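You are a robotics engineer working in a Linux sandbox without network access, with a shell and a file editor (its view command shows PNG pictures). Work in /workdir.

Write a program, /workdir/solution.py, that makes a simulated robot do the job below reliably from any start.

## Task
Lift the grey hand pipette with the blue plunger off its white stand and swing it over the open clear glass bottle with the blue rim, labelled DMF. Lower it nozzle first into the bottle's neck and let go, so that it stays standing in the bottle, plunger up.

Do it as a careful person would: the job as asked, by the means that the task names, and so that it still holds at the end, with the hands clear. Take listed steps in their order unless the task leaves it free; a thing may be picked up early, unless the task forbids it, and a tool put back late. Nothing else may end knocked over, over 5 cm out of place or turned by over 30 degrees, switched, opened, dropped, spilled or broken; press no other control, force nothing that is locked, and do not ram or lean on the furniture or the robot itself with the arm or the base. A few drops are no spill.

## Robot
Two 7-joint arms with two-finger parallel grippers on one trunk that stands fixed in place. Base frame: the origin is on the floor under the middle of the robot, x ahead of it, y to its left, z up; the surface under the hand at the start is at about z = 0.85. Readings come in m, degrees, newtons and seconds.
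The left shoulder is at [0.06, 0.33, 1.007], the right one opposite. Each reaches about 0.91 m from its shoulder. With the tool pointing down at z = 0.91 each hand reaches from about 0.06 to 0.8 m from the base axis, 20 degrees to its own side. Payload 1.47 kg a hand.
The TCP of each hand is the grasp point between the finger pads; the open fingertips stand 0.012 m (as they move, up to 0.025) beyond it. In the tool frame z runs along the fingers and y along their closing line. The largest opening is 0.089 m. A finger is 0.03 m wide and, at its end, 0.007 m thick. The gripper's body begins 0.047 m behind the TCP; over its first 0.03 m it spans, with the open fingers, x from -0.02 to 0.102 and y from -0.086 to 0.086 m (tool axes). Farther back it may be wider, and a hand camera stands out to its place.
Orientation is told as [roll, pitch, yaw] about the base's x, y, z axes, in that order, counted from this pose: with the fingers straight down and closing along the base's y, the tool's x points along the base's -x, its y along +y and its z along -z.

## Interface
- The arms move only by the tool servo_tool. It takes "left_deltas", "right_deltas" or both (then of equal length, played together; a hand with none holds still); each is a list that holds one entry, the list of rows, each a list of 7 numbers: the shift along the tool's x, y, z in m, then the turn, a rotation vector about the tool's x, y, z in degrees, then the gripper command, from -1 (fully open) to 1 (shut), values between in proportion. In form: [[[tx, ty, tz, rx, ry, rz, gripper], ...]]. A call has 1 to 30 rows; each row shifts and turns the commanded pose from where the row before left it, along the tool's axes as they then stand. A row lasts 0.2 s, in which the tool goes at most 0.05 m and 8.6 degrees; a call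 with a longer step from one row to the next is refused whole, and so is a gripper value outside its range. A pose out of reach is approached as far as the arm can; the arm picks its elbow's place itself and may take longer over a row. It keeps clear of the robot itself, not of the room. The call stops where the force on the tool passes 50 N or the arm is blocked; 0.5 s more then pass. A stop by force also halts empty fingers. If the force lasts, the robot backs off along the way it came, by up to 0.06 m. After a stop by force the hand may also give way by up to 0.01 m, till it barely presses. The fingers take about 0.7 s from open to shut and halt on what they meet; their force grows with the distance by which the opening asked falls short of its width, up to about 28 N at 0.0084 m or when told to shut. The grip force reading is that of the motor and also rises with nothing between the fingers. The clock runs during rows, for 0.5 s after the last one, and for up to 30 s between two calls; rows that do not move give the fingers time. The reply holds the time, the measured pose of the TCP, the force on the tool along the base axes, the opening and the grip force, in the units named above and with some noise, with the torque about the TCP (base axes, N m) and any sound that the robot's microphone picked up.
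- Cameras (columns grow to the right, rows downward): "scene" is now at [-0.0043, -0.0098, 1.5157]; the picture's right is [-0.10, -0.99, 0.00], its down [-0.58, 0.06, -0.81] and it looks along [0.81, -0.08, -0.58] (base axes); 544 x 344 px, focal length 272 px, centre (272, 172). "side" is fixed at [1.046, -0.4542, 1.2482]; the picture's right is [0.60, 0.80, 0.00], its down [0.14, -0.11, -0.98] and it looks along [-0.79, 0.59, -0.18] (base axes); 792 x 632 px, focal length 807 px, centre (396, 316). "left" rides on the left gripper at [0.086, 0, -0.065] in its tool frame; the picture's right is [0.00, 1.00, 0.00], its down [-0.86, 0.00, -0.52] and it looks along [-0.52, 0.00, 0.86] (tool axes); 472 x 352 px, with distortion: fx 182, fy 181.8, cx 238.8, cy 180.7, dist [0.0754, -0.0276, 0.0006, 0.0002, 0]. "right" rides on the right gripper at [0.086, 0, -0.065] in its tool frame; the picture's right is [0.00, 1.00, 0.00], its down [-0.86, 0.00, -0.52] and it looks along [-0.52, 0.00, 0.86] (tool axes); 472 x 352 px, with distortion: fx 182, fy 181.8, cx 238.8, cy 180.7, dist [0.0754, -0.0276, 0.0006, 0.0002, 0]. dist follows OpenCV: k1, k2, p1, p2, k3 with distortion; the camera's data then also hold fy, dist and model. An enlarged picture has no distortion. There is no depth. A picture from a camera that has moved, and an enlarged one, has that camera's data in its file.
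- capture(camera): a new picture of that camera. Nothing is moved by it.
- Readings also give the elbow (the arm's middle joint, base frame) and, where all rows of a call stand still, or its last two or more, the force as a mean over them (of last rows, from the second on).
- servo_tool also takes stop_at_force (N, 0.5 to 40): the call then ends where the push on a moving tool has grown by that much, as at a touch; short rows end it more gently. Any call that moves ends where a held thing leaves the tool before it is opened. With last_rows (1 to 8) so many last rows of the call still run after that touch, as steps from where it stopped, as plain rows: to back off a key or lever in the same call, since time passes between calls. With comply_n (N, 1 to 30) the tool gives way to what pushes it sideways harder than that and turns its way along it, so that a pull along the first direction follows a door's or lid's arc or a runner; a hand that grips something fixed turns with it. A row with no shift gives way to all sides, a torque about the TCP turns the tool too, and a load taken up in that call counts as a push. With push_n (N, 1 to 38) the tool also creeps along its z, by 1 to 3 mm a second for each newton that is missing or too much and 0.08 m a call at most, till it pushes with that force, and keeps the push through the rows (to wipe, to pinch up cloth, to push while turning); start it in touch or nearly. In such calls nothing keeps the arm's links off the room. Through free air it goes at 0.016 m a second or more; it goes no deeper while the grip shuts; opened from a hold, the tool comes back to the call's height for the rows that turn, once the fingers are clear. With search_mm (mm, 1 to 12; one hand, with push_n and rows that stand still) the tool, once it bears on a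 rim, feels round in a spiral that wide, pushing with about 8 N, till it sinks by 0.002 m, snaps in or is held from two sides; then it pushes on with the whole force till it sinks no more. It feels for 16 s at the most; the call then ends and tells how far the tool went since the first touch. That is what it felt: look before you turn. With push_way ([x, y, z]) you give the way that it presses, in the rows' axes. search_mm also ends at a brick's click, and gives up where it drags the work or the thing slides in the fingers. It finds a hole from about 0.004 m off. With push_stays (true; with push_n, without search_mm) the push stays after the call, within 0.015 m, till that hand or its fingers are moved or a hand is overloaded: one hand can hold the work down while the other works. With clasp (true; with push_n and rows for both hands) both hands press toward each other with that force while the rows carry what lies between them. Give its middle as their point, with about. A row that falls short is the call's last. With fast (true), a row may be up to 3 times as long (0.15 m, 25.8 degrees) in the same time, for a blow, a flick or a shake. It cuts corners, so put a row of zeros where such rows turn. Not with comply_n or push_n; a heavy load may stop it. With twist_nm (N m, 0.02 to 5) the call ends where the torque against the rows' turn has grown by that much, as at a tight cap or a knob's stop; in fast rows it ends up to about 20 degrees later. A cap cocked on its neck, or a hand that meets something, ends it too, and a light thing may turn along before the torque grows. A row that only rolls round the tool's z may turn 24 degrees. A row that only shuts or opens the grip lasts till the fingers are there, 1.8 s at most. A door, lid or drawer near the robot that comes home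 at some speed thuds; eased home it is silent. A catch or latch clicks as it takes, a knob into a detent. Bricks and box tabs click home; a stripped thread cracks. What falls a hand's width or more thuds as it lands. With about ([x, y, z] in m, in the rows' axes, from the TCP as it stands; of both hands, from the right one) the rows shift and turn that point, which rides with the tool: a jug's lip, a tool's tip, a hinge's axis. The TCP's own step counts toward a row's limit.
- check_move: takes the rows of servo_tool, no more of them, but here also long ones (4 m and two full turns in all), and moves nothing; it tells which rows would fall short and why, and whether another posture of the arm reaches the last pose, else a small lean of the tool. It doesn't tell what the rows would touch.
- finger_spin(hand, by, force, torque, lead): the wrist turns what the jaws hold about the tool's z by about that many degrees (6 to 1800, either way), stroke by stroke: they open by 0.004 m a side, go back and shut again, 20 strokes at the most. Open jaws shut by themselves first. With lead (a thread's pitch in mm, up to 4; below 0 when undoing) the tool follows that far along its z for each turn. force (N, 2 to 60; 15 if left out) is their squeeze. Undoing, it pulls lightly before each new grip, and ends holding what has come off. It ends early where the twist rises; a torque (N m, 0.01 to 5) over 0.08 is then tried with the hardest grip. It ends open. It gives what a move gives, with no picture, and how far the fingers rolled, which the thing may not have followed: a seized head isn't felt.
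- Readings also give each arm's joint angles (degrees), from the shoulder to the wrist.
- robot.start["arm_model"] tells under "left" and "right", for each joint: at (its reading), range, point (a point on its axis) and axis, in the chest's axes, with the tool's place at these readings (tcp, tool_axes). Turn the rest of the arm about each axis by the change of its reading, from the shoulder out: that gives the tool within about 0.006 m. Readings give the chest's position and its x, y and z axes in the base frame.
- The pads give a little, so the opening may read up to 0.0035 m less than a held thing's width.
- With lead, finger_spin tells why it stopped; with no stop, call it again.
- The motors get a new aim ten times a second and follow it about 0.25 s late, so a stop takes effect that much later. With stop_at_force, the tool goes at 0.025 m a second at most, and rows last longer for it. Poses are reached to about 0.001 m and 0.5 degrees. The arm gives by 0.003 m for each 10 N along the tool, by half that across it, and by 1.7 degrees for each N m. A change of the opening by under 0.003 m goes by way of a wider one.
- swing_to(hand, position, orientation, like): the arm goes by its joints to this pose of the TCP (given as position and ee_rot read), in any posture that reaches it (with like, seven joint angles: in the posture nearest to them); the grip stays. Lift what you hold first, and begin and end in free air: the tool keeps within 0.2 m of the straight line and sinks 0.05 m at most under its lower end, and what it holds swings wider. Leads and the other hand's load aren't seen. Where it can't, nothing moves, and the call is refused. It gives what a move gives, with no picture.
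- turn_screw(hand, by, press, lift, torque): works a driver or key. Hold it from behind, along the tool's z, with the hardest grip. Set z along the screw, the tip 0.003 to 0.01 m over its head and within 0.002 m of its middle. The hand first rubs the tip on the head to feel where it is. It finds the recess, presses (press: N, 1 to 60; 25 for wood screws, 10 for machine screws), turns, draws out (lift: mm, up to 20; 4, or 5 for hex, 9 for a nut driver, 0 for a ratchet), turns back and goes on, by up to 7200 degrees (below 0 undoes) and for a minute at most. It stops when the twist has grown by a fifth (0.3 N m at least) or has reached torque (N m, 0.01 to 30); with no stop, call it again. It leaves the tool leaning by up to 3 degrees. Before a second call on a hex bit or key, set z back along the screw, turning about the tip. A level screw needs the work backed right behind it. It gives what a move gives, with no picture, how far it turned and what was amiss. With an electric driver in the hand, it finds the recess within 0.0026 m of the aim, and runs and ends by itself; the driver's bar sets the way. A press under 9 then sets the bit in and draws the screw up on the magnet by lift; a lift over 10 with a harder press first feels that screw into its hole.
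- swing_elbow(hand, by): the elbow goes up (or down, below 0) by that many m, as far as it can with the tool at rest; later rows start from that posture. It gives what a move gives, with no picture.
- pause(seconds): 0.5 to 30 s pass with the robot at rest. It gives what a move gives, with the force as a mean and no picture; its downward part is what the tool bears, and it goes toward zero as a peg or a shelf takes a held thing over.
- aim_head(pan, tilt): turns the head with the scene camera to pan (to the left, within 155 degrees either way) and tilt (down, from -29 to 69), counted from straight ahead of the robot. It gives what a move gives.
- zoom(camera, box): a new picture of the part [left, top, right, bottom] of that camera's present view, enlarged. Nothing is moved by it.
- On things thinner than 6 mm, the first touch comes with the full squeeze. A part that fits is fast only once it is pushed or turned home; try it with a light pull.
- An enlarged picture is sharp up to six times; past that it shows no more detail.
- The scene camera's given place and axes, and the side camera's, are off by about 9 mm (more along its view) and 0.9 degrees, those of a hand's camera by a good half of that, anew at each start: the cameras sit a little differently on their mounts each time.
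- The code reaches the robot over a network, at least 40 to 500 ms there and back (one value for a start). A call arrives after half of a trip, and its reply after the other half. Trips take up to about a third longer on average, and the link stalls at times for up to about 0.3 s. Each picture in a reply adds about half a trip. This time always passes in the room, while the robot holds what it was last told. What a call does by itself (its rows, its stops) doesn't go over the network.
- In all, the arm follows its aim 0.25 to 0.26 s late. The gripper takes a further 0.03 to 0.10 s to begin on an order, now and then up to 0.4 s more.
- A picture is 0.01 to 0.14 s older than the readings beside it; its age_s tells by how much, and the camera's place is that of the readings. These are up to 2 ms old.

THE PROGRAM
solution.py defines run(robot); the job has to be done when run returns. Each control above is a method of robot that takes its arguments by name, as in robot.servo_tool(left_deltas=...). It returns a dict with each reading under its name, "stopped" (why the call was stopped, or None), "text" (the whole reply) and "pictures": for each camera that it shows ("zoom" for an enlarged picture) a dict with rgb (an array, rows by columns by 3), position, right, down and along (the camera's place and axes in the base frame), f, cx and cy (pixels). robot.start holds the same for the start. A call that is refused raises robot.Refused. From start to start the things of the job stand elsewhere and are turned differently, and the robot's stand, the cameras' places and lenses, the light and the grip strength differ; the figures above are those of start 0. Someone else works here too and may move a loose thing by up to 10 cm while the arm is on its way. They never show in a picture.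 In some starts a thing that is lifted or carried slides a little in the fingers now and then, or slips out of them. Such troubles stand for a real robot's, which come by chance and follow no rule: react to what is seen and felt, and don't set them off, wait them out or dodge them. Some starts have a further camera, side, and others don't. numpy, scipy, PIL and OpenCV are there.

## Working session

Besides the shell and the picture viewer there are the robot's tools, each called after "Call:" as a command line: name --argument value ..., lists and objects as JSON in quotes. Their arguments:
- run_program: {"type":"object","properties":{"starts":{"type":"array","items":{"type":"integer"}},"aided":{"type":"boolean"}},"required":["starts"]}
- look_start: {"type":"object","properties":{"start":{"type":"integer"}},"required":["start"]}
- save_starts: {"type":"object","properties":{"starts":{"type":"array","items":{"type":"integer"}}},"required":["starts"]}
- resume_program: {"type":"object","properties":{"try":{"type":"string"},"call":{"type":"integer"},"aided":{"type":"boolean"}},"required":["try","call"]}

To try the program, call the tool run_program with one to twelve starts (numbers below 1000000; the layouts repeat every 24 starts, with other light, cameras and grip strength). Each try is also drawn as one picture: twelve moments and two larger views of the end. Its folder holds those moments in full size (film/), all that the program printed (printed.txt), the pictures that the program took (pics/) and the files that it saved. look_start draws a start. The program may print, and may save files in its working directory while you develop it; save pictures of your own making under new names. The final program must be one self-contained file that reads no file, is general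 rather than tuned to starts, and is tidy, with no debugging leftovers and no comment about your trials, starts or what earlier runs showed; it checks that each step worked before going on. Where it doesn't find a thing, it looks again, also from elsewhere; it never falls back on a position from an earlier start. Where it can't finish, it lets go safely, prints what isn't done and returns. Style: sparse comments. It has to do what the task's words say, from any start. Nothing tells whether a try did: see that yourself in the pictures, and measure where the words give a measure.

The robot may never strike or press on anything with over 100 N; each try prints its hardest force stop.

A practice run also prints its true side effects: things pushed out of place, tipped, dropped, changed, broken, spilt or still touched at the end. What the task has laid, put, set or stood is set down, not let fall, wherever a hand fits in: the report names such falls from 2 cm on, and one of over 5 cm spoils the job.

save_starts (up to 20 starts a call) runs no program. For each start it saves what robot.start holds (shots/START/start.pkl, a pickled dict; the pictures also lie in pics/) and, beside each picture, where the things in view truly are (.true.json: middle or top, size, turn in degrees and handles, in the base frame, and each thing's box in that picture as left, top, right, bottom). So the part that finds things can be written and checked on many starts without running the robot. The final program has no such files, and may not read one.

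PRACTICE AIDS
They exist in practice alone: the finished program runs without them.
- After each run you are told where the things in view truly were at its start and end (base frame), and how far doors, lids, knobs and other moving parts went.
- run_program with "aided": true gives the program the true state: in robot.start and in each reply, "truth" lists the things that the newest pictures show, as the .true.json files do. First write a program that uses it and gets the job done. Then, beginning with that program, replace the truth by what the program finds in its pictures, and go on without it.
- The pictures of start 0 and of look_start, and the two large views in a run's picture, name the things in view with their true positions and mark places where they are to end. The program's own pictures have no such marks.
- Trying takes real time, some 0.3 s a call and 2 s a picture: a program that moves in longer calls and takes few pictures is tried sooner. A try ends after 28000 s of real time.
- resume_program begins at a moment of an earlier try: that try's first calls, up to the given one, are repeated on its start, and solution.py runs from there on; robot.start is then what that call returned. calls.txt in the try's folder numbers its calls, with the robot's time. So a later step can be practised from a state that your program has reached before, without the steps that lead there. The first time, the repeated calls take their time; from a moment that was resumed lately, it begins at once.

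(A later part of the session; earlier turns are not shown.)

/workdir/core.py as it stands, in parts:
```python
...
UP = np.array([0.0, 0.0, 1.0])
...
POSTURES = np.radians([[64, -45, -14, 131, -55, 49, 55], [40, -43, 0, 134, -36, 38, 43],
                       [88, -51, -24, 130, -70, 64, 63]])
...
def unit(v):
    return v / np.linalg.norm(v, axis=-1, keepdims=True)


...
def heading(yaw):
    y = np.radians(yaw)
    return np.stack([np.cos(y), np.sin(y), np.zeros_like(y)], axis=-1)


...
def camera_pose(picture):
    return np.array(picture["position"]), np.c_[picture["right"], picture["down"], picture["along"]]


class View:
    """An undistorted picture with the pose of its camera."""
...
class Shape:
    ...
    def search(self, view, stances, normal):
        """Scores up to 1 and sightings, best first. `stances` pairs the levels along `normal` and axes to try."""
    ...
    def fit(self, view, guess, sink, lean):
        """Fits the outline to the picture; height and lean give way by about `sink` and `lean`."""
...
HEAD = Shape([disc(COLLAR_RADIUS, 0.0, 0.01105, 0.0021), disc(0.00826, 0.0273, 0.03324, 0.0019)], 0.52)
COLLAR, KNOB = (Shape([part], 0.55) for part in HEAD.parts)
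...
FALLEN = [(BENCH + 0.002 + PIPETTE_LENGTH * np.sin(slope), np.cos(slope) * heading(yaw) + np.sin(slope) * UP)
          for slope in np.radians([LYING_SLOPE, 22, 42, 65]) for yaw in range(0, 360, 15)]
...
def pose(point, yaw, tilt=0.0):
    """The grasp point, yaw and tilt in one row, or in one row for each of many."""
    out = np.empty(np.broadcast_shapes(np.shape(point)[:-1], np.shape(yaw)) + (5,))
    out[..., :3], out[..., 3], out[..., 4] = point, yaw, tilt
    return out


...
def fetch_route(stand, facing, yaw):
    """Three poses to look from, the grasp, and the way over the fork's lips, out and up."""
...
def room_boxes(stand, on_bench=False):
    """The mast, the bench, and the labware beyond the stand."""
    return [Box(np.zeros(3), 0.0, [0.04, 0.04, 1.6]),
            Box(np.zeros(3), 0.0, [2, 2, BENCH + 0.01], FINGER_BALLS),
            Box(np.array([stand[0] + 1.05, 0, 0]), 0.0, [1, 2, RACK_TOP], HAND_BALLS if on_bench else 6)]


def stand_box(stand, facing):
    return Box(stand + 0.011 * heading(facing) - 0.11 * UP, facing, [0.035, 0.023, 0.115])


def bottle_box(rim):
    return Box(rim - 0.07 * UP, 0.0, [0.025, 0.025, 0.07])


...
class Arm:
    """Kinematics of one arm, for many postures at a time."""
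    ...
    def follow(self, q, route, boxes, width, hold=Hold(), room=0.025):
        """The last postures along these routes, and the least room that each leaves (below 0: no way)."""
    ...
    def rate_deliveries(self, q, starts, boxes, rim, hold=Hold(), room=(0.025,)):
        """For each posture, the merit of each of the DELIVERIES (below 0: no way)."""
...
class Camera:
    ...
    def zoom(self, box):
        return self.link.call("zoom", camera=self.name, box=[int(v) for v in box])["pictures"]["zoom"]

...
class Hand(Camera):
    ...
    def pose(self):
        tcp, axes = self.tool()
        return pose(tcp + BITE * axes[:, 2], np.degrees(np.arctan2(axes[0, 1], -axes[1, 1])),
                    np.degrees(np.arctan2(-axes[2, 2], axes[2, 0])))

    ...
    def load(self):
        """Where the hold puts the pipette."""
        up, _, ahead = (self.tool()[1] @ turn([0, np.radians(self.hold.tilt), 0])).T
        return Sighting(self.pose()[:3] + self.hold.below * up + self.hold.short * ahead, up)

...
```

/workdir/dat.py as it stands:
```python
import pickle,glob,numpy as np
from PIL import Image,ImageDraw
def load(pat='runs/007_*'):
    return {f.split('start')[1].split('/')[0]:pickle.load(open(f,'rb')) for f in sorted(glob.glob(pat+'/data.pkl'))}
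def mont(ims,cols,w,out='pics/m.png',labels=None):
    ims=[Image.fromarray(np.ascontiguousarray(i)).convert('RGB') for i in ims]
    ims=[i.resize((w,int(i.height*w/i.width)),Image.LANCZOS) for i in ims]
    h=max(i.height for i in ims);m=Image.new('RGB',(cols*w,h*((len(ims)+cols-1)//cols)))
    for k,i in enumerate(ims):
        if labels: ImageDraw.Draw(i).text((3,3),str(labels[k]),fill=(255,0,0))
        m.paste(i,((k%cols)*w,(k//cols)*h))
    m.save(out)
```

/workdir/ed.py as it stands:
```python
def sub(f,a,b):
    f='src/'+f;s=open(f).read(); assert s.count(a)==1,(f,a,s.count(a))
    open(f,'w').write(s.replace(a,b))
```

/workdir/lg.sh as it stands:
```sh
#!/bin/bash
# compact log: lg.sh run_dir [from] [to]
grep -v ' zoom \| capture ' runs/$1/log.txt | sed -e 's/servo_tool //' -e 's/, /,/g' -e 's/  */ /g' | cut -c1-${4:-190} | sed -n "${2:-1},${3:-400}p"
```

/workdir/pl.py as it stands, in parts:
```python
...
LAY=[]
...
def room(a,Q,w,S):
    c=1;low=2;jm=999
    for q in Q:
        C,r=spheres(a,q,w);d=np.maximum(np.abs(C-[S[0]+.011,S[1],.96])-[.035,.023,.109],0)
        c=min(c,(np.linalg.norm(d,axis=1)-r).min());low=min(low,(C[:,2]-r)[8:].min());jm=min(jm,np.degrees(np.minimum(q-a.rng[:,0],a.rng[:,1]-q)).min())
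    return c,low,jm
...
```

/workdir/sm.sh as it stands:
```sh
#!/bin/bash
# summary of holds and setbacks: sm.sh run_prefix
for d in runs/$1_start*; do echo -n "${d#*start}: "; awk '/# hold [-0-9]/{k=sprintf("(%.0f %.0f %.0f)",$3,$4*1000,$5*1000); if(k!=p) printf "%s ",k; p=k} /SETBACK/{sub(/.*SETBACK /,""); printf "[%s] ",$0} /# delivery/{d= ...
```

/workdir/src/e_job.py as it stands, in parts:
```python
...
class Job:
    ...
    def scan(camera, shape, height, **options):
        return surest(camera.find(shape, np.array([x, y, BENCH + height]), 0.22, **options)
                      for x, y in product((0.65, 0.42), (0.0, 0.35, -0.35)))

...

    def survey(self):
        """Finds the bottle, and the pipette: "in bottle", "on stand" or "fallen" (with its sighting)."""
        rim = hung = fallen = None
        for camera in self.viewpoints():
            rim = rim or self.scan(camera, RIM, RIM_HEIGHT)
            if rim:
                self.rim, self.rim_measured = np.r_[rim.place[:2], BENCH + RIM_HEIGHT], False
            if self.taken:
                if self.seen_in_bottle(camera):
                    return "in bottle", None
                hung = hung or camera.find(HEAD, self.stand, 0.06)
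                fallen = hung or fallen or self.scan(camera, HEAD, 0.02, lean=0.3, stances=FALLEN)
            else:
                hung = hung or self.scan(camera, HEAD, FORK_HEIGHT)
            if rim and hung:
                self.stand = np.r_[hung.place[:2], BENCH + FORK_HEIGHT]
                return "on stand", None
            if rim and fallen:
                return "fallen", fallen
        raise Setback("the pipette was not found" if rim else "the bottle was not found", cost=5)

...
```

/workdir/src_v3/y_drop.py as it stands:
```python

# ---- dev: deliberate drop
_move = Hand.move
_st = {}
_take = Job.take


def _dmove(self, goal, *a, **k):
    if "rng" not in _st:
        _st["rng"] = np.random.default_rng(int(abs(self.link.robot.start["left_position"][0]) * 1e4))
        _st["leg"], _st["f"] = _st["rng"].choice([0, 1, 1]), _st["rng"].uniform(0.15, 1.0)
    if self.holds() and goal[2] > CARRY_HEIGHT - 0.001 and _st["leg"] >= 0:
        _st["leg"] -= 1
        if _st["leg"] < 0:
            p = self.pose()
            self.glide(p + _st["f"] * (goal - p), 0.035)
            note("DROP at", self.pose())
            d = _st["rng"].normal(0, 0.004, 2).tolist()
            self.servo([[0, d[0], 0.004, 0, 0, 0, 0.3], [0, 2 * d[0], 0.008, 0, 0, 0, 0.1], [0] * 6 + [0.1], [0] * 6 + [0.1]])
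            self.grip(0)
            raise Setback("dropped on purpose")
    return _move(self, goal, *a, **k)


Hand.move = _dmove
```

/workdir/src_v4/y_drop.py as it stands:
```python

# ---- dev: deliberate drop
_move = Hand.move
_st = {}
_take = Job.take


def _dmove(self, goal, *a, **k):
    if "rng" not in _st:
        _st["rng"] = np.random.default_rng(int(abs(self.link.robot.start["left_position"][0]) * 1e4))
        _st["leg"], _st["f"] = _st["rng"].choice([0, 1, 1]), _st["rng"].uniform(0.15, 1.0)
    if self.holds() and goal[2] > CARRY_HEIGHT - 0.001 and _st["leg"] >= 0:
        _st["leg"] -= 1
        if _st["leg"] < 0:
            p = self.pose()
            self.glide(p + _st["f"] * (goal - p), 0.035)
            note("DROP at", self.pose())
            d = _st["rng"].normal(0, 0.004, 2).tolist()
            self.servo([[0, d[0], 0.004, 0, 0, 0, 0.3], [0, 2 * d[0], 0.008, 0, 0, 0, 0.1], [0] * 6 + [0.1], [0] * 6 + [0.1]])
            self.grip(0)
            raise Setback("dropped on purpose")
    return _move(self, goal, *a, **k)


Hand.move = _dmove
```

View /workdir/pics/m.png

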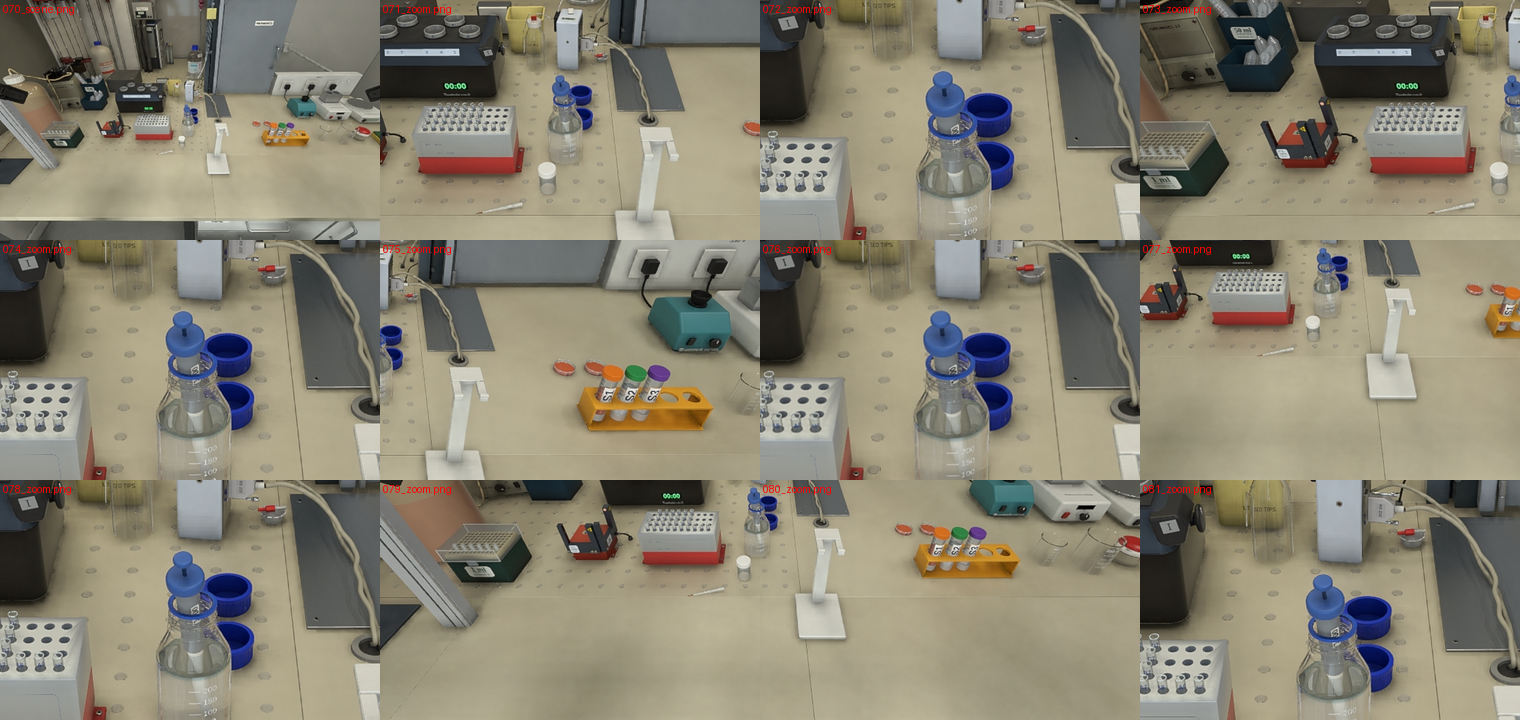

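```bash
cd /workdir && cat > /tmp/v.py <<'E'
import sys; sys.path.insert(0,'/workdir')
from core import *
from dat import mont
from PIL import Image
import json,glob
np.set_printoptions(precision=3,suppress=True)
B={2040:(.688,.023),2041:(.561,.291),2042:(.846,.124),2043:(.72,.022),2044:(.659,-.132),2045:(.613,-.086),2046:(.738,-.039),2047:(.605,.191),2048:(.784,.007),2049:(.688,-.043),2050:(.748,-.001),2051:(.836,.031)}
ims=[]
for s,b in B.items():
    f=sorted(glob.glob(f'runs/033_start{s}/pics/*zoom.png'))[-1] if s!=2043 else 'runs/033_start2043/pics/064_zoom.png'
    p=json.load(open(f[:-4]+'.json'));p['rgb']=np.array(Image.open(f).convert('RGB'))
    v=View(p,*camera_pose(p));rest=np.r_[b,1.024]
    found=HEAD.search(v,[(rest[2],UP)],UP)
    print(s,[(round(sc,2),round(float(HEAD.fit(v,g,.01,.3).met),2)) for sc,g in found[:3]],end=' | ')
    st=[(rest[2],UP)]+[(rest[2],unit(UP+.2*heading(y))) for y in range(0,360,60)]
    found=HEAD.search(v,st,UP)
    print([(round(sc,2),round(float(HEAD.fit(v,g,.01,.3).met),2)) for sc,g in found[:3]])
    ims.append(p['rgb'])
mont(ims,6,260,labels=list(B))
E
python /tmp/v.py
```

```text
2040 [(0.77, 0.89), (0.39, 0.29), (0.39, 0.89)] | [(0.91, 0.89), (0.77, 0.89), (0.76, 0.89)]
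2041 [(0.84, 0.99), (0.42, 0.99), (0.36, 0.99)] | [(0.88, 0.99), (0.84, 0.99), (0.83, 1.0)]
2042 [(0.71, 0.9)] | [(0.74, 0.9), (0.71, 0.9), (0.66, 0.89)]
2043 [(0.66, 0.59), (0.65, 0.59)] | [(0.75, 0.56), (0.7, 0.59), (0.67, 0.41)]
2044 [(0.76, 0.99), (0.41, 0.99), (0.34, 0.99)] | [(0.83, 0.99), (0.83, 0.99), (0.76, 0.99)]
2045 [(0.86, 1.0), (0.44, 1.0), (0.33, 0.0)] | [(0.9, 1.0), (0.86, 1.0), (0.81, 1.0)]
2046 [(0.7, 0.6), (0.65, 0.31)] | [(0.8, 0.59), (0.74, 0.6), (0.7, 0.6)]
2047 [(0.77, 0.86)] | [(0.86, 0.85), (0.77, 0.86), (0.77, 0.86)]
2048 [(0.8, 0.97), (0.45, 0.97), (0.44, 0.99)] | [(0.88, 0.97), (0.8, 0.97), (0.79, 0.97)]
2049 [(0.79, 0.99), (0.39, 0.99), (0.36, 0.99)] | [(0.9, 0.99), (0.81, 0.99), (0.79, 0.99)]
2050 [(0.81, 0.9), (0.44, 0.9), (0.36, 0.9)] | [(0.92, 0.9), (0.81, 0.9), (0.81, 0.9)]
2051 [(0.82, 0.97), (0.37, 0.35)] | [(0.82, 0.97), (0.82, 0.97), (0.79, 0.97)]
```

View /workdir/pics/m.png

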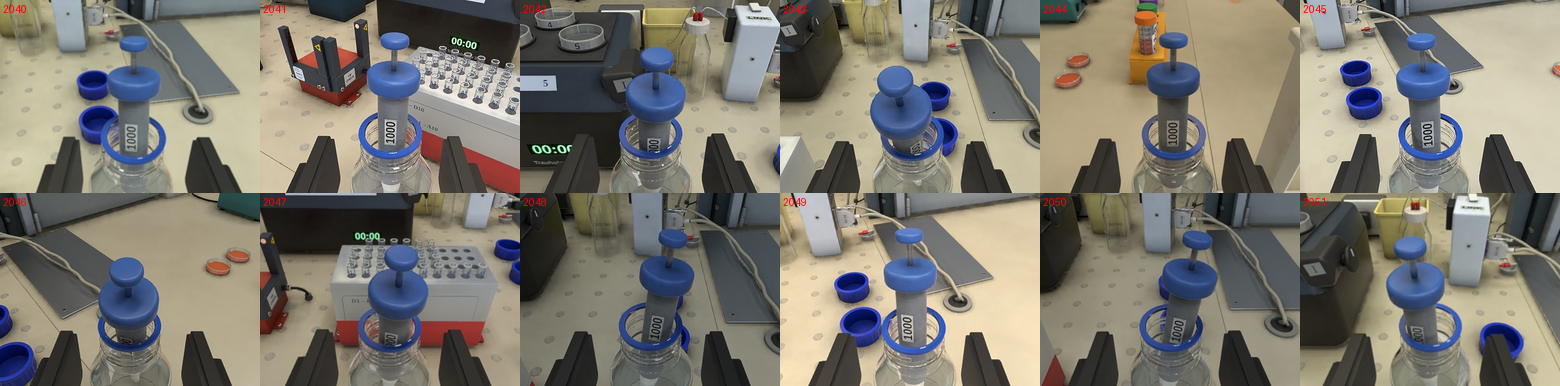

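```bash
cd /workdir && cat > /tmp/v2.py <<'E'
import sys; sys.path.insert(0,'/workdir')
from core import *
from PIL import Image
import json,glob
np.set_printoptions(precision=3,suppress=True)
for f,b in (('runs/033_start2043/pics/064_zoom.png',(.72,.022)),(sorted(glob.glob('runs/033_start2046/pics/*zoom.png'))[-1],(.738,-.039)),('runs/033_start2043/pics/081_zoom.png',(.72,.022))):
    p=json.load(open(f[:-4]+'.json'));p['rgb']=np.array(Image.open(f).convert('RGB'))
    for dz in (-.008,-.004,0,.004,.008):
        v=View(p,*camera_pose(p));v.position=v.position+[0,0,dz];rest=np.r_[b,1.024]
        o=''
        for sh in (HEAD,KNOB):
            fits=[sh.fit(v,g,.01,.3) for sc,g in sh.search(v,[(rest[2],UP)],UP)[:5] if sc>.25]
            s=max(fits,key=lambda f:f.met,default=None)
            o+=' | none' if s is None else f' | {s.met:.2f} {s.place-rest} {s.axis}'
        print(f[5:20],dz,o)
E
python /tmp/v2.py
```

```text
033_start2043/p -0.008  | 0.57 [-0.023  0.007 -0.005] [-0.224  0.062  0.973] | 0.70 [-0.025  0.007 -0.007] [-0.05   0.081  0.995]
033_start2043/p -0.004  | 0.59 [-0.023  0.008 -0.001] [-0.223  0.062  0.973] | 0.78 [-0.026  0.008 -0.003] [-0.002  0.074  0.997]
033_start2043/p 0  | 0.59 [-0.023  0.008  0.003] [-0.223  0.062  0.973] | 0.68 [-0.024  0.007  0.   ] [-0.056  0.08   0.995]
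033_start2043/p 0.004  | 0.59 [-0.023  0.008  0.007] [-0.223  0.062  0.973] | 0.68 [-0.024  0.007  0.004] [-0.059  0.079  0.995]
033_start2043/p 0.008  | 0.57 [-0.022  0.008  0.01 ] [-0.202  0.059  0.978] | none
033_start2046/p -0.008  | 0.62 [-0.01   0.009 -0.012] [-0.165  0.167  0.972] | 0.85 [-0.015  0.014 -0.013] [ 0.051 -0.041  0.998]
033_start2046/p -0.004  | 0.60 [-0.01   0.009 -0.008] [-0.165  0.167  0.972] | 0.85 [-0.014  0.014 -0.009] [ 0.046 -0.036  0.998]
033_start2046/p 0  | 0.60 [-0.01   0.009 -0.004] [-0.166  0.167  0.972] | 0.85 [-0.015  0.014 -0.005] [ 0.052 -0.042  0.998]
033_start2046/p 0.004  | 0.60 [-0.01   0.009 -0.   ] [-0.165  0.167  0.972] | 0.85 [-0.014  0.013 -0.002] [ 0.036 -0.026  0.999]
033_start2046/p 0.008  | 0.60 [-0.01   0.009  0.004] [-0.165  0.167  0.972] | 0.78 [-0.013  0.013  0.002] [ 0.02  -0.015  1.   ]
033_start2043/p -0.008  | 0.76 [-0.02  -0.005 -0.008] [-0.217  0.074  0.973] | 0.82 [-0.011 -0.005 -0.014] [-0.209  0.063  0.976]
033_start2043/p -0.004  | 0.76 [-0.02  -0.005 -0.004] [-0.217  0.074  0.973] | 0.82 [-0.012 -0.005 -0.009] [-0.207  0.063  0.976]
033_start2043/p 0  | 0.76 [-0.02  -0.005 -0.   ] [-0.217  0.074  0.973] | 0.82 [-0.013 -0.005 -0.005] [-0.203  0.063  0.977]
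033_start2043/p 0.004  | 0.76 [-0.019 -0.005  0.003] [-0.216  0.074  0.973] | 0.82 [-0.013 -0.005 -0.001] [-0.204  0.063  0.977]
033_start2043/p 0.008  | 0.76 [-0.019 -0.005  0.007] [-0.216  0.074  0.973] | 0.82 [-0.01  -0.005  0.001] [-0.212  0.062  0.975]
```

```bash
cd /workdir && cat > /tmp/v3.py <<'E'
import sys; sys.path.insert(0,'/workdir')
from core import *
from PIL import Image
import json,glob
np.set_printoptions(precision=3,suppress=True)
for n in ('071','081'):
    f=f'runs/033_start2043/pics/{n}_zoom.png'
    p=json.load(open(f[:-4]+'.json'));p['rgb']=np.array(Image.open(f).convert('RGB'))
    v=View(p,*camera_pose(p))
    for sc,g in HEAD.search(v,FALLEN,UP)[:5]:
        s=HEAD.fit(v,g,.02,.3);print(n,round(sc,2),g.place,'->',round(float(s.met),2),s.place,s.axis)
E
python /tmp/v3.py
```

```text
071 0.73 [0.728 0.017 1.007] -> 0.76 [0.715 0.017 1.014] [-0.216  0.07   0.974]
071 0.72 [0.726 0.016 1.007] -> 0.76 [0.715 0.017 1.014] [-0.215  0.071  0.974]
071 0.72 [0.728 0.018 1.007] -> 0.78 [0.713 0.017 1.015] [-0.216  0.07   0.974]
071 0.7 [0.726 0.016 1.007] -> 0.75 [0.713 0.017 1.015] [-0.213  0.072  0.974]
071 0.67 [0.726 0.014 1.007] -> 0.78 [0.714 0.017 1.014] [-0.213  0.072  0.975]
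081 0.75 [0.727 0.017 1.007] -> 0.72 [0.7   0.017 1.024] [-0.218  0.074  0.973]
081 0.74 [0.729 0.018 1.007] -> 0.76 [0.701 0.017 1.024] [-0.217  0.074  0.973]
081 0.73 [0.727 0.016 1.007] -> 0.72 [0.7   0.017 1.024] [-0.218  0.074  0.973]
081 0.7 [0.727 0.019 1.007] -> 0.76 [0.701 0.017 1.024] [-0.217  0.074  0.973]
081 0.7 [0.726 0.015 1.007] -> 0.74 [0.7   0.017 1.024] [-0.216  0.074  0.974]
```

```bash
cd /workdir && python - <<'E'
from ed import sub
sub('e_job.py','''                fallen = hung or fallen or self.scan(camera, HEAD, 0.02, lean=0.3, stances=FALLEN)
''','''                if not (hung or fallen):
                    fallen = self.seen_fallen(camera)
''')
sub('e_job.py','''    def survey(self):
''','''    def seen_fallen(self, camera):
        seen = self.scan(camera, HEAD, 0.02, lean=0.3, stances=FALLEN)
        return seen if seen and seen.axis[2] < 0.94 else None

    def survey(self):
''')
E
./build.sh src/y_drop.py
```

```text
(no output)
```

Call:
run_program --starts '[3,9,22]' --aided true

```text
start 3: the program ran to its end; ended at 125 s after 101 calls; force stops 0; side effects: none; picture: runs/034_start3/film.png
truly, at the start (base frame, m): hand pipette middle [0.5, -0.12, 0.985], turned -90.0 degrees; glass bottle middle [0.72, 0.022, 0.921], turned -29.0 degrees; pipette plunger middle [0.5, -0.12, 1.096], slid to -0.0 (shut 0.0, open 0.014); pipette stand middle [0.5, -0.12, 0.959], turned -90.0 degrees; glass vial middle [0.67, 0.155, 0.943], turned -64.0 degrees; glass vial middle [0.67, 0.171, 0.943], turned -101.0 degrees; glass vial middle [0.67, 0.139, 0.943], turned -77.0 degrees; glass vial middle [0.67, 0.187, 0.943], turned -88.0 degrees; glass vial middle [0.67, 0.203, 0.943], turned -75.0 degrees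; sample pot cap middle [0.619, 0.054, 0.901], turned -90.0 degrees; used pipette tip middle [0.567, 0.143, 0.853], turned -160.0 degrees; glass vial middle [0.67, 0.22, 0.943], turned -62.0 degrees; glass vial middle [0.67, 0.236, 0.943], turned -99.0 degrees; glass vial middle [0.67, 0.252, 0.943], turned -86.0 degrees; glass vial middle [0.67, 0.268, 0.943], turned -73.0 degrees; glass vial middle [0.691, 0.187, 0.943], turned -85.0 degrees
truly, at the end (base frame, m): hand pipette middle [0.718, 0.022, 0.946], turned 107.0 degrees; glass bottle middle [0.72, 0.022, 0.921], turned -29.0 degrees; pipette plunger middle [0.736, 0.028, 1.054], slid to -0.0 (shut 0.0, open 0.014); glass vial middle [0.67, 0.139, 0.943], turned -77.0 degrees; glass vial middle [0.67, 0.155, 0.943], turned -64.0 degrees; glass vial middle [0.67, 0.171, 0.943], turned -101.0 degrees; glass vial middle [0.67, 0.187, 0.943], turned -88.0 degrees; glass vial middle [0.691, 0.187, 0.943], turned -85.0 degrees; sample pot cap middle [0.619, 0.054, 0.901], turned -90.0 degrees; glass vial middle [0.711, 0.187, 0.943], turned -82.0 degrees; glass vial middle [0.67, 0.203, 0.943], turned -75.0 degrees; glass vial middle [0.732, 0.187, 0.943], turned -79.0 degrees; glass vial middle [0.691, 0.203, 0.943], turned -72.0 degrees; glass vial middle [0.711, 0.203, 0.943], turned -69.0 degrees; glass vial middle [0.732, 0.203, 0.943], turned -66.0 degrees; glass vial middle [0.67, 0.22, 0.943], turned -62.0 degrees
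truly, parts that move: pipette plunger slides from 0 (shut) to 14 (open) mm: -0 at the start, -0 to -0 on the way, -0 at the end; tip drawer slides from 0 (shut) to 380 (open) mm: 0 at the start, 0 to 0 on the way, 0 at the end; tube drawer slides from 0 (shut) to 380 (open) mm: 0 at the start, 0 to 0 on the way, 0 at the end
Setback: dropped on purpose.
Done: the pipette stands in the bottle.

start 9: the program ran to its end; ended at 390 s after 334 calls; force stops 0; side effects: hand pipette on the floor; picture: runs/034_start9/film.png
truly, at the start (base frame, m): hand pipette middle [0.5, -0.12, 0.985], turned -90.0 degrees; glass bottle middle [0.688, -0.043, 0.921], turned -60.0 degrees; pipette plunger middle [0.5, -0.12, 1.096], slid to -0.0 (shut 0.0, open 0.014); pipette stand middle [0.5, -0.12, 0.959], turned -90.0 degrees; sample pot cap middle [0.619, 0.054, 0.901], turned -90.0 degrees; used pipette tip middle [0.567, 0.143, 0.853], turned -160.0 degrees; sample pot middle [0.619, 0.054, 0.877], turned -90.0 degrees
truly, at the end (base frame, m): hand pipette middle [-0.114, -0.519, 0.011], turned 104.0 degrees; glass bottle middle [0.688, -0.043, 0.921], turned -60.0 degrees; tube cap middle [0.65, -0.416, 0.964], turned 175.0 degrees; tube cap middle [0.65, -0.458, 0.964], turned 175.0 degrees; pipette stand middle [0.5, -0.12, 0.959], turned -91.0 degrees; tube cap middle [0.65, -0.5, 0.964], turned 175.0 degrees; sample tube middle [0.65, -0.416, 0.91], turned 175.0 degrees; sample tube middle [0.65, -0.458, 0.91], turned 175.0 degrees; sample tube middle [0.65, -0.5, 0.91], turned 175.0 degrees
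truly, parts that move: pipette plunger slides from 0 (shut) to 14 (open) mm: -0 at the start, -0 to -0 on the way, -0 at the end; tip drawer slides from 0 (shut) to 380 (open) mm: 0 at the start, 0 to 0 on the way, 0 at the end; tube drawer slides from 0 (shut) to 380 (open) mm: 0 at the start, 0 to 0 on the way, 0 at the end
Setback: dropped on purpose.
Setback: the pipette slipped out of the fingers.
Setback: the pipette slipped out of the fingers.
Setback: the pipette slipped out of the fingers.
Setback: the pipette slipped out of the fingers.
Setback: the pipette was not found.
Not done: the pipette does not stand in the bottle.

start 22: the program ran to its end; ended at 364 s after 192 calls; force stops 0; side effects: none; picture: runs/034_start22/film.png
truly, at the start (base frame, m): hand pipette middle [0.5, -0.12, 0.985], turned -90.0 degrees; glass bottle middle [0.731, 0.046, 0.921], turned -168.0 degrees; pipette plunger middle [0.5, -0.12, 1.096], slid to -0.0 (shut 0.0, open 0.014); pipette stand middle [0.5, -0.12, 0.959], turned -90.0 degrees; sample pot cap middle [0.619, 0.054, 0.901], turned -90.0 degrees
truly, at the end (base frame, m): hand pipette middle [0.73, 0.046, 0.946], turned 8.0 degrees; glass bottle middle [0.731, 0.046, 0.921], turned -168.0 degrees; pipette plunger middle [0.719, 0.039, 1.056], slid to -0.0 (shut 0.0, open 0.014); glass vial middle [0.67, 0.139, 0.943], turned -77.0 degrees; glass vial middle [0.67, 0.155, 0.943], turned -64.0 degrees; glass vial middle [0.67, 0.171, 0.943], turned -101.0 degrees; glass vial middle [0.67, 0.187, 0.943], turned -88.0 degrees; glass vial middle [0.691, 0.187, 0.943], turned -85.0 degrees; glass vial middle [0.67, 0.203, 0.943], turned -75.0 degrees; sample pot cap middle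 [0.619, 0.054, 0.901], turned -90.0 degrees; vial rack middle [0.701, 0.215, 0.93], turned -90.0 degrees; sample pot middle [0.619, 0.054, 0.877], turned -90.0 degrees; glass vial middle [0.732, 0.268, 0.943], turned -64.0 degrees; glass vial middle [0.711, 0.284, 0.943], turned -104.0 degrees; pipette stand middle [0.5, -0.12, 0.959], turned -90.0 degrees; used pipette tip middle [0.567, 0.143, 0.853], turned -160.0 degrees
truly, parts that move: pipette plunger slides from 0 (shut) to 14 (open) mm: -0 at the start, -0 to -0 on the way, -0 at the end; tip drawer slides from 0 (shut) to 380 (open) mm: 0 at the start, 0 to 0 on the way, 0 at the end; tube drawer slides from 0 (shut) to 380 (open) mm: 0 at the start, 0 to 0 on the way, 0 at the end; shaker dial turns from 0 (shut) to 140 (open) degrees: 0 at the start, 0 to 0 on the way, 0 at the end
Setback: dropped on purpose.
Setback: the pipette slipped out of the fingers.
Setback: the pipette slipped out of the fingers.
Done: the pipette stands in the bottle.
```

```bash
cd /workdir && for r in 034_start9 034_start22 034_start3; do echo == $r; ./lg.sh $r 1 900 150 | grep -v '# find\|# pick\|# watch\|TEXT' | grep -B5 'SETBACK the pipette slipped' | sed -e 's/q\[[^]]*\]//' | cut -c1-135; done; ./sm.sh 034
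```

```text
== 034_start9
78 t=89.0 r [0.3474,-0.0541,1.1357] [-0.1,5.8,-58.6]  F[-0.5,0.9,0.2] w0.0445 0.0 
80 t=91.7 r [0.348,-0.0533,1.135] [0.1,5.2,-58.6]  F[0.6,0.6,-0.6] w0.0445 0.2 
81 t=102.9 r [0.3472,-0.0553,0.8783] [-0.1,4.9,-58.3]  F[0.3,-0.8,0.0] w0.0445 0.0 
82 t=104.3 r [0.3472,-0.0552,0.8784] [-0.1,4.9,-58.3]  F[0.7,1.3,-0.6] w0.0209 28.0 
83 t=108.0 r [0.3637,-0.0753,1.1353] [-0.2,3.1,-57.9]  F[-1.1,-0.1,0.1] w0.0003 22.9 stopped in row 13 (right hand): the 
 # SETBACK the pipette slipped out of the fingers
--
121 t=155.0 r [0.3744,-0.1064,1.1342] [-0.2,5.0,-57.4]  F[-0.5,0.1,0.5] w0.0452 0.0 
123 t=157.3 r [0.3752,-0.1063,1.1342] [-0.2,5.0,-57.4]  F[0.0,-0.4,0.5] w0.0452 0.1 
124 t=168.5 r [0.3758,-0.1044,0.8783] [0.2,4.7,-57.3]  F[-0.7,0.5,0.4] w0.0452 0.0 
125 t=170.0 r [0.3758,-0.1043,0.8783] [0.2,4.7,-57.3]  F[0.0,-0.2,-0.5] w0.0207 28.1 
126 t=172.7 r [0.3784,-0.1103,1.099] [0.1,5.5,-57.3]  F[-0.2,-0.4,-0.3] w0.0 22.9 stopped in row 11 (right hand): the hel
 # SETBACK the pipette slipped out of the fingers
--
164 t=218.3 r [0.3565,-0.0253,1.1354] [-0.2,5.8,-63.4]  F[-0.3,0.1,-0.2] w0.0447 0.1 
166 t=220.8 r [0.3561,-0.0254,1.1353] [0.4,4.9,-62.9]  F[0.2,0.6,0.1] w0.0447 0.0 
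167 t=232.3 r [0.3558,-0.0265,0.8772] [-0.2,4.8,-63.4]  F[0.2,0.4,-0.4] w0.0447 0.1 
168 t=233.7 r [0.3557,-0.0265,0.8772] [-0.3,4.8,-63.4]  F[-0.4,-0.3,0.4] w0.0207 27.8 
169 t=235.8 r [0.3607,-0.0372,1.0109] [0.5,4.5,-62.9]  F[-0.1,0.1,0.4] w0.0001 22.1 stopped in row 7 (right hand): the he
 # SETBACK the pipette slipped out of the fingers
--
213 t=301.1 r [0.361,-0.0369,0.8782] [0.2,4.9,-65.6]  F[0.1,0.6,-0.3] w0.0453 0.1 
214 t=302.6 r [0.361,-0.0369,0.8783] [0.1,4.9,-65.6]  F[0.9,-0.6,0.5] w0.0207 28.3 
215 t=305.9 r [0.3762,-0.0608,1.1358] [-0.1,3.1,-65.3]  F[1.4,-0.6,-0.2] w0.0207 27.7 
216 t=307.7 r [0.4302,-0.0966,1.1751] [0.1,2.7,-64.9]  F[0.2,-0.3,-1.0] w0.0205 27.7 
217 t=310.2 r [0.4311,-0.1026,1.1975] [0.1,18.2,-92.2]  F[0.3,-0.3,0.6] w0.0003 22.4 stopped in row 9 (right hand): the he
 # SETBACK the pipette slipped out of the fingers
== 034_start22
80 t=126.1 r [0.5219,-0.3405,1.1342] [-0.1,5.3,92.3]  F[0.5,0.7,-0.4] w0.0453 0.0 
82 t=129.5 r [0.5219,-0.3414,1.1352] [-0.1,5.8,92.9]  F[-0.3,-0.6,0.5] w0.0453 0.1 
83 t=141.0 r [0.5216,-0.3411,0.8784] [0.3,5.3,92.4]  F[-0.2,0.6,0.2] w0.0453 0.2 
84 t=142.8 r [0.5215,-0.341,0.8786] [0.3,5.3,91.9]  F[-0.1,0.5,-0.3] w0.021 27.6 
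85 t=146.4 r [0.5169,-0.342,1.1355] [-0.2,4.8,92.3]  F[0.1,-0.3,-0.4] w0.0005 23.1 stopped in row 13 (right hand): the held th
 # SETBACK the pipette slipped out of the fingers
--
121 t=208.3 r [0.5175,-0.3097,1.135] [-0.1,5.3,88.0]  F[0.2,0.1,0.1] w0.0456 0.0 
123 t=211.5 r [0.5175,-0.3108,1.1348] [-0.1,5.8,88.0]  F[0.2,0.6,0.3] w0.0456 0.1 
124 t=223.0 r [0.5166,-0.3101,0.8785] [0.0,5.3,87.9]  F[-0.1,-0.7,-1.3] w0.0456 0.0 
125 t=224.9 r [0.5166,-0.3101,0.8788] [0.0,5.3,87.9]  F[0.3,0.2,0.7] w0.0207 27.4 
126 t=227.3 r [0.5178,-0.3098,1.0116] [-0.5,5.3,87.9]  F[-0.3,0.3,3.0] w0.0003 21.8 stopped in row 7 (right hand): the held 
 # SETBACK the pipette slipped out of the fingers
== 034_start3
22: (1 31 0) (-1 14 -35) [dropped on purpose] [the pipette slipped out of the fingers] [the pipette slipped out of the fingers] (-1 26 10) (-1 25 10) (-1 26 10)  | 0.0 0.0 0.0 | aim 1.4 0.4
3: (-0 31 -1) (0 31 0) [dropped on purpose] (-1 27 11) (-1 28 11) (-1 27 11)  | -10.0 0.0 0.0 | aim 0.6 0.7
9: (0 30 1) [dropped on purpose] [the pipette slipped out of the fingers] [the pipette slipped out of the fingers] [the pipette slipped out of the fingers] [the pipette slipped out of the fingers] [the pipette was not found]  |  | aim
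```

```bash
cd /workdir && cat > /tmp/n.py <<'E'
import sys; sys.path.insert(0,'/workdir')
from core import *
import core
from pl import LAY,st
A=[Arm(st,h) for h in('left','right')]
N=np.array([-30.,-15,0,12,25,45])
core.DELIVERIES=D=np.array(list(product(np.arange(-120.0, 121.0, 10.0), N, (0.0, 0.06, 0.12))))
for n in (4,13):
  S,B=LAY[n];S=np.r_[S,1.0645];B=np.r_[B,.992]
  for b,p,y in product((0,1),POSTURES,(-18.,0.,18.)):
    a=A[b];s=(1,-1)[b];s0=pose([.43,.1*s,1.25],-15.*s,30.)
    r=fetch_route(S,0.,y);q,room=a.follow(p[None],[s0]+r,room_boxes(S)+[bottle_box(B)],.045)
    if room[0]<0: continue
    M=a.rate_deliveries(q,r[-1][None],room_boxes(S)+[stand_box(S,0.)],B)[0]
    M=np.where(M>0,M+4e-4*D[:,1],-1)
    print(n,'LR'[b],int(np.degrees(p[0])),y,'%2.0f |'%(room[0]*1e3),' '.join('%3d:%s'%(k,'%2.0f@%4.0f'%(M[D[:,1]==k].max()*1e3,D[D[:,1]==k][M[D[:,1]==k].argmax(),0]) if M[D[:,1]==k].max()>0 else '   -   ') for k in N))
E
OMP_NUM_THREADS=1 python /tmp/n.py
```

```text
4 L 64 -18.0 25 | -30:   -    -15:   -      0:   -     12:   -     25:   -     45:   -   
4 L 64 0.0 25 | -30:   -    -15:   -      0:   -     12:   -     25:   -     45:33@-100
4 L 64 18.0 25 | -30:   -    -15:   -      0:   -     12:   -     25:   -     45:32@-100
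4 L 40 -18.0 25 | -30:   -    -15:   -      0:   -     12:   -     25:   -     45:   -   
4 L 40 0.0 25 | -30:   -    -15:   -      0:   -     12:   -     25:   -     45:27@ -90
4 L 40 18.0 25 | -30:   -    -15:   -      0:   -     12:   -     25:   -     45:22@ -90
4 L 88 -18.0 25 | -30:   -    -15:   -      0:   -     12:   -     25:   -     45:   -   
4 L 88 0.0 25 | -30:   -    -15:   -      0:   -     12:   -     25:   -     45:33@-100
4 R 64 -18.0 25 | -30:   -    -15:   -      0:   -     12:   -     25:   -     45:30@  80
4 R 64 0.0 20 | -30:   -    -15:   -      0:   -     12:   -     25:   -     45:30@  80
4 R 64 18.0 12 | -30:   -    -15:   -      0:   -     12:   -     25:   -     45:   -   
4 R 40 -18.0 25 | -30:   -    -15:   -      0:   -     12:   -     25:   -     45:30@  80
4 R 40 0.0 11 | -30:   -    -15:   -      0:   -     12:   -     25:   -     45:   -   
4 R 88 -18.0 25 | -30:   -    -15:   -      0:   -     12:   -     25:   -     45:   -   
4 R 88 0.0 18 | -30:   -    -15:   -      0:   -     12:   -     25:   -     45:23@  80
4 R 88 18.0  5 | -30:   -    -15:   -      0:   -     12:   -     25:   -     45:   -   
13 L 64 -18.0 25 | -30:   -    -15:   -      0:   -     12:   -     25:   -     45:35@ -70
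13 L 64 0.0 25 | -30:   -    -15:   -      0:   -     12:   -     25:29@ -70  45:34@ -70
13 L 64 18.0 25 | -30:   -    -15:   -      0:   -     12:   -     25:   -     45:34@ -70
13 L 40 -18.0 25 | -30:   -    -15:   -      0:   -     12:   -     25:   -     45:35@ -70
13 L 40 0.0 25 | -30:   -    -15:   -      0:   -     12:   -     25:29@ -80  45:34@ -70
13 L 40 18.0 25 | -30:   -    -15:   -      0:   -     12:   -     25:   -     45:31@ -70
13 L 88 -18.0 25 | -30:   -    -15:   -      0:   -     12:   -     25:   -     45:35@ -70
13 L 88 0.0 25 | -30:   -    -15:   -      0:   -     12:   -     25:   -     45:34@ -70
13 R 64 -18.0 25 | -30:   -    -15:   -      0:   -     12:   -     25:   -     45:29@  80
13 R 64 0.0 20 | -30:   -    -15:   -      0:   -     12:   -     25:   -     45:29@  80
13 R 64 18.0 12 | -30:   -    -15:   -      0:   -     12:   -     25:   -     45:   -   
13 R 40 -18.0 25 | -30:   -    -15:   -      0:   -     12:   -     25:   -     45:31@  80
13 R 40 0.0 11 | -30:   -    -15:   -      0:   -     12:   -     25:   -     45:   -   
13 R 88 -18.0 25 | -30:   -    -15:   -      0:   -     12:   -     25:19@  80  45:24@  80
13 R 88 0.0 18 | -30:   -    -15:   -      0:   -     12:   -     25:   -     45:25@  80
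13 R 88 18.0  5 | -30:   -    -15:   -      0:   -     12:   -     25:   -     45:   -   
```

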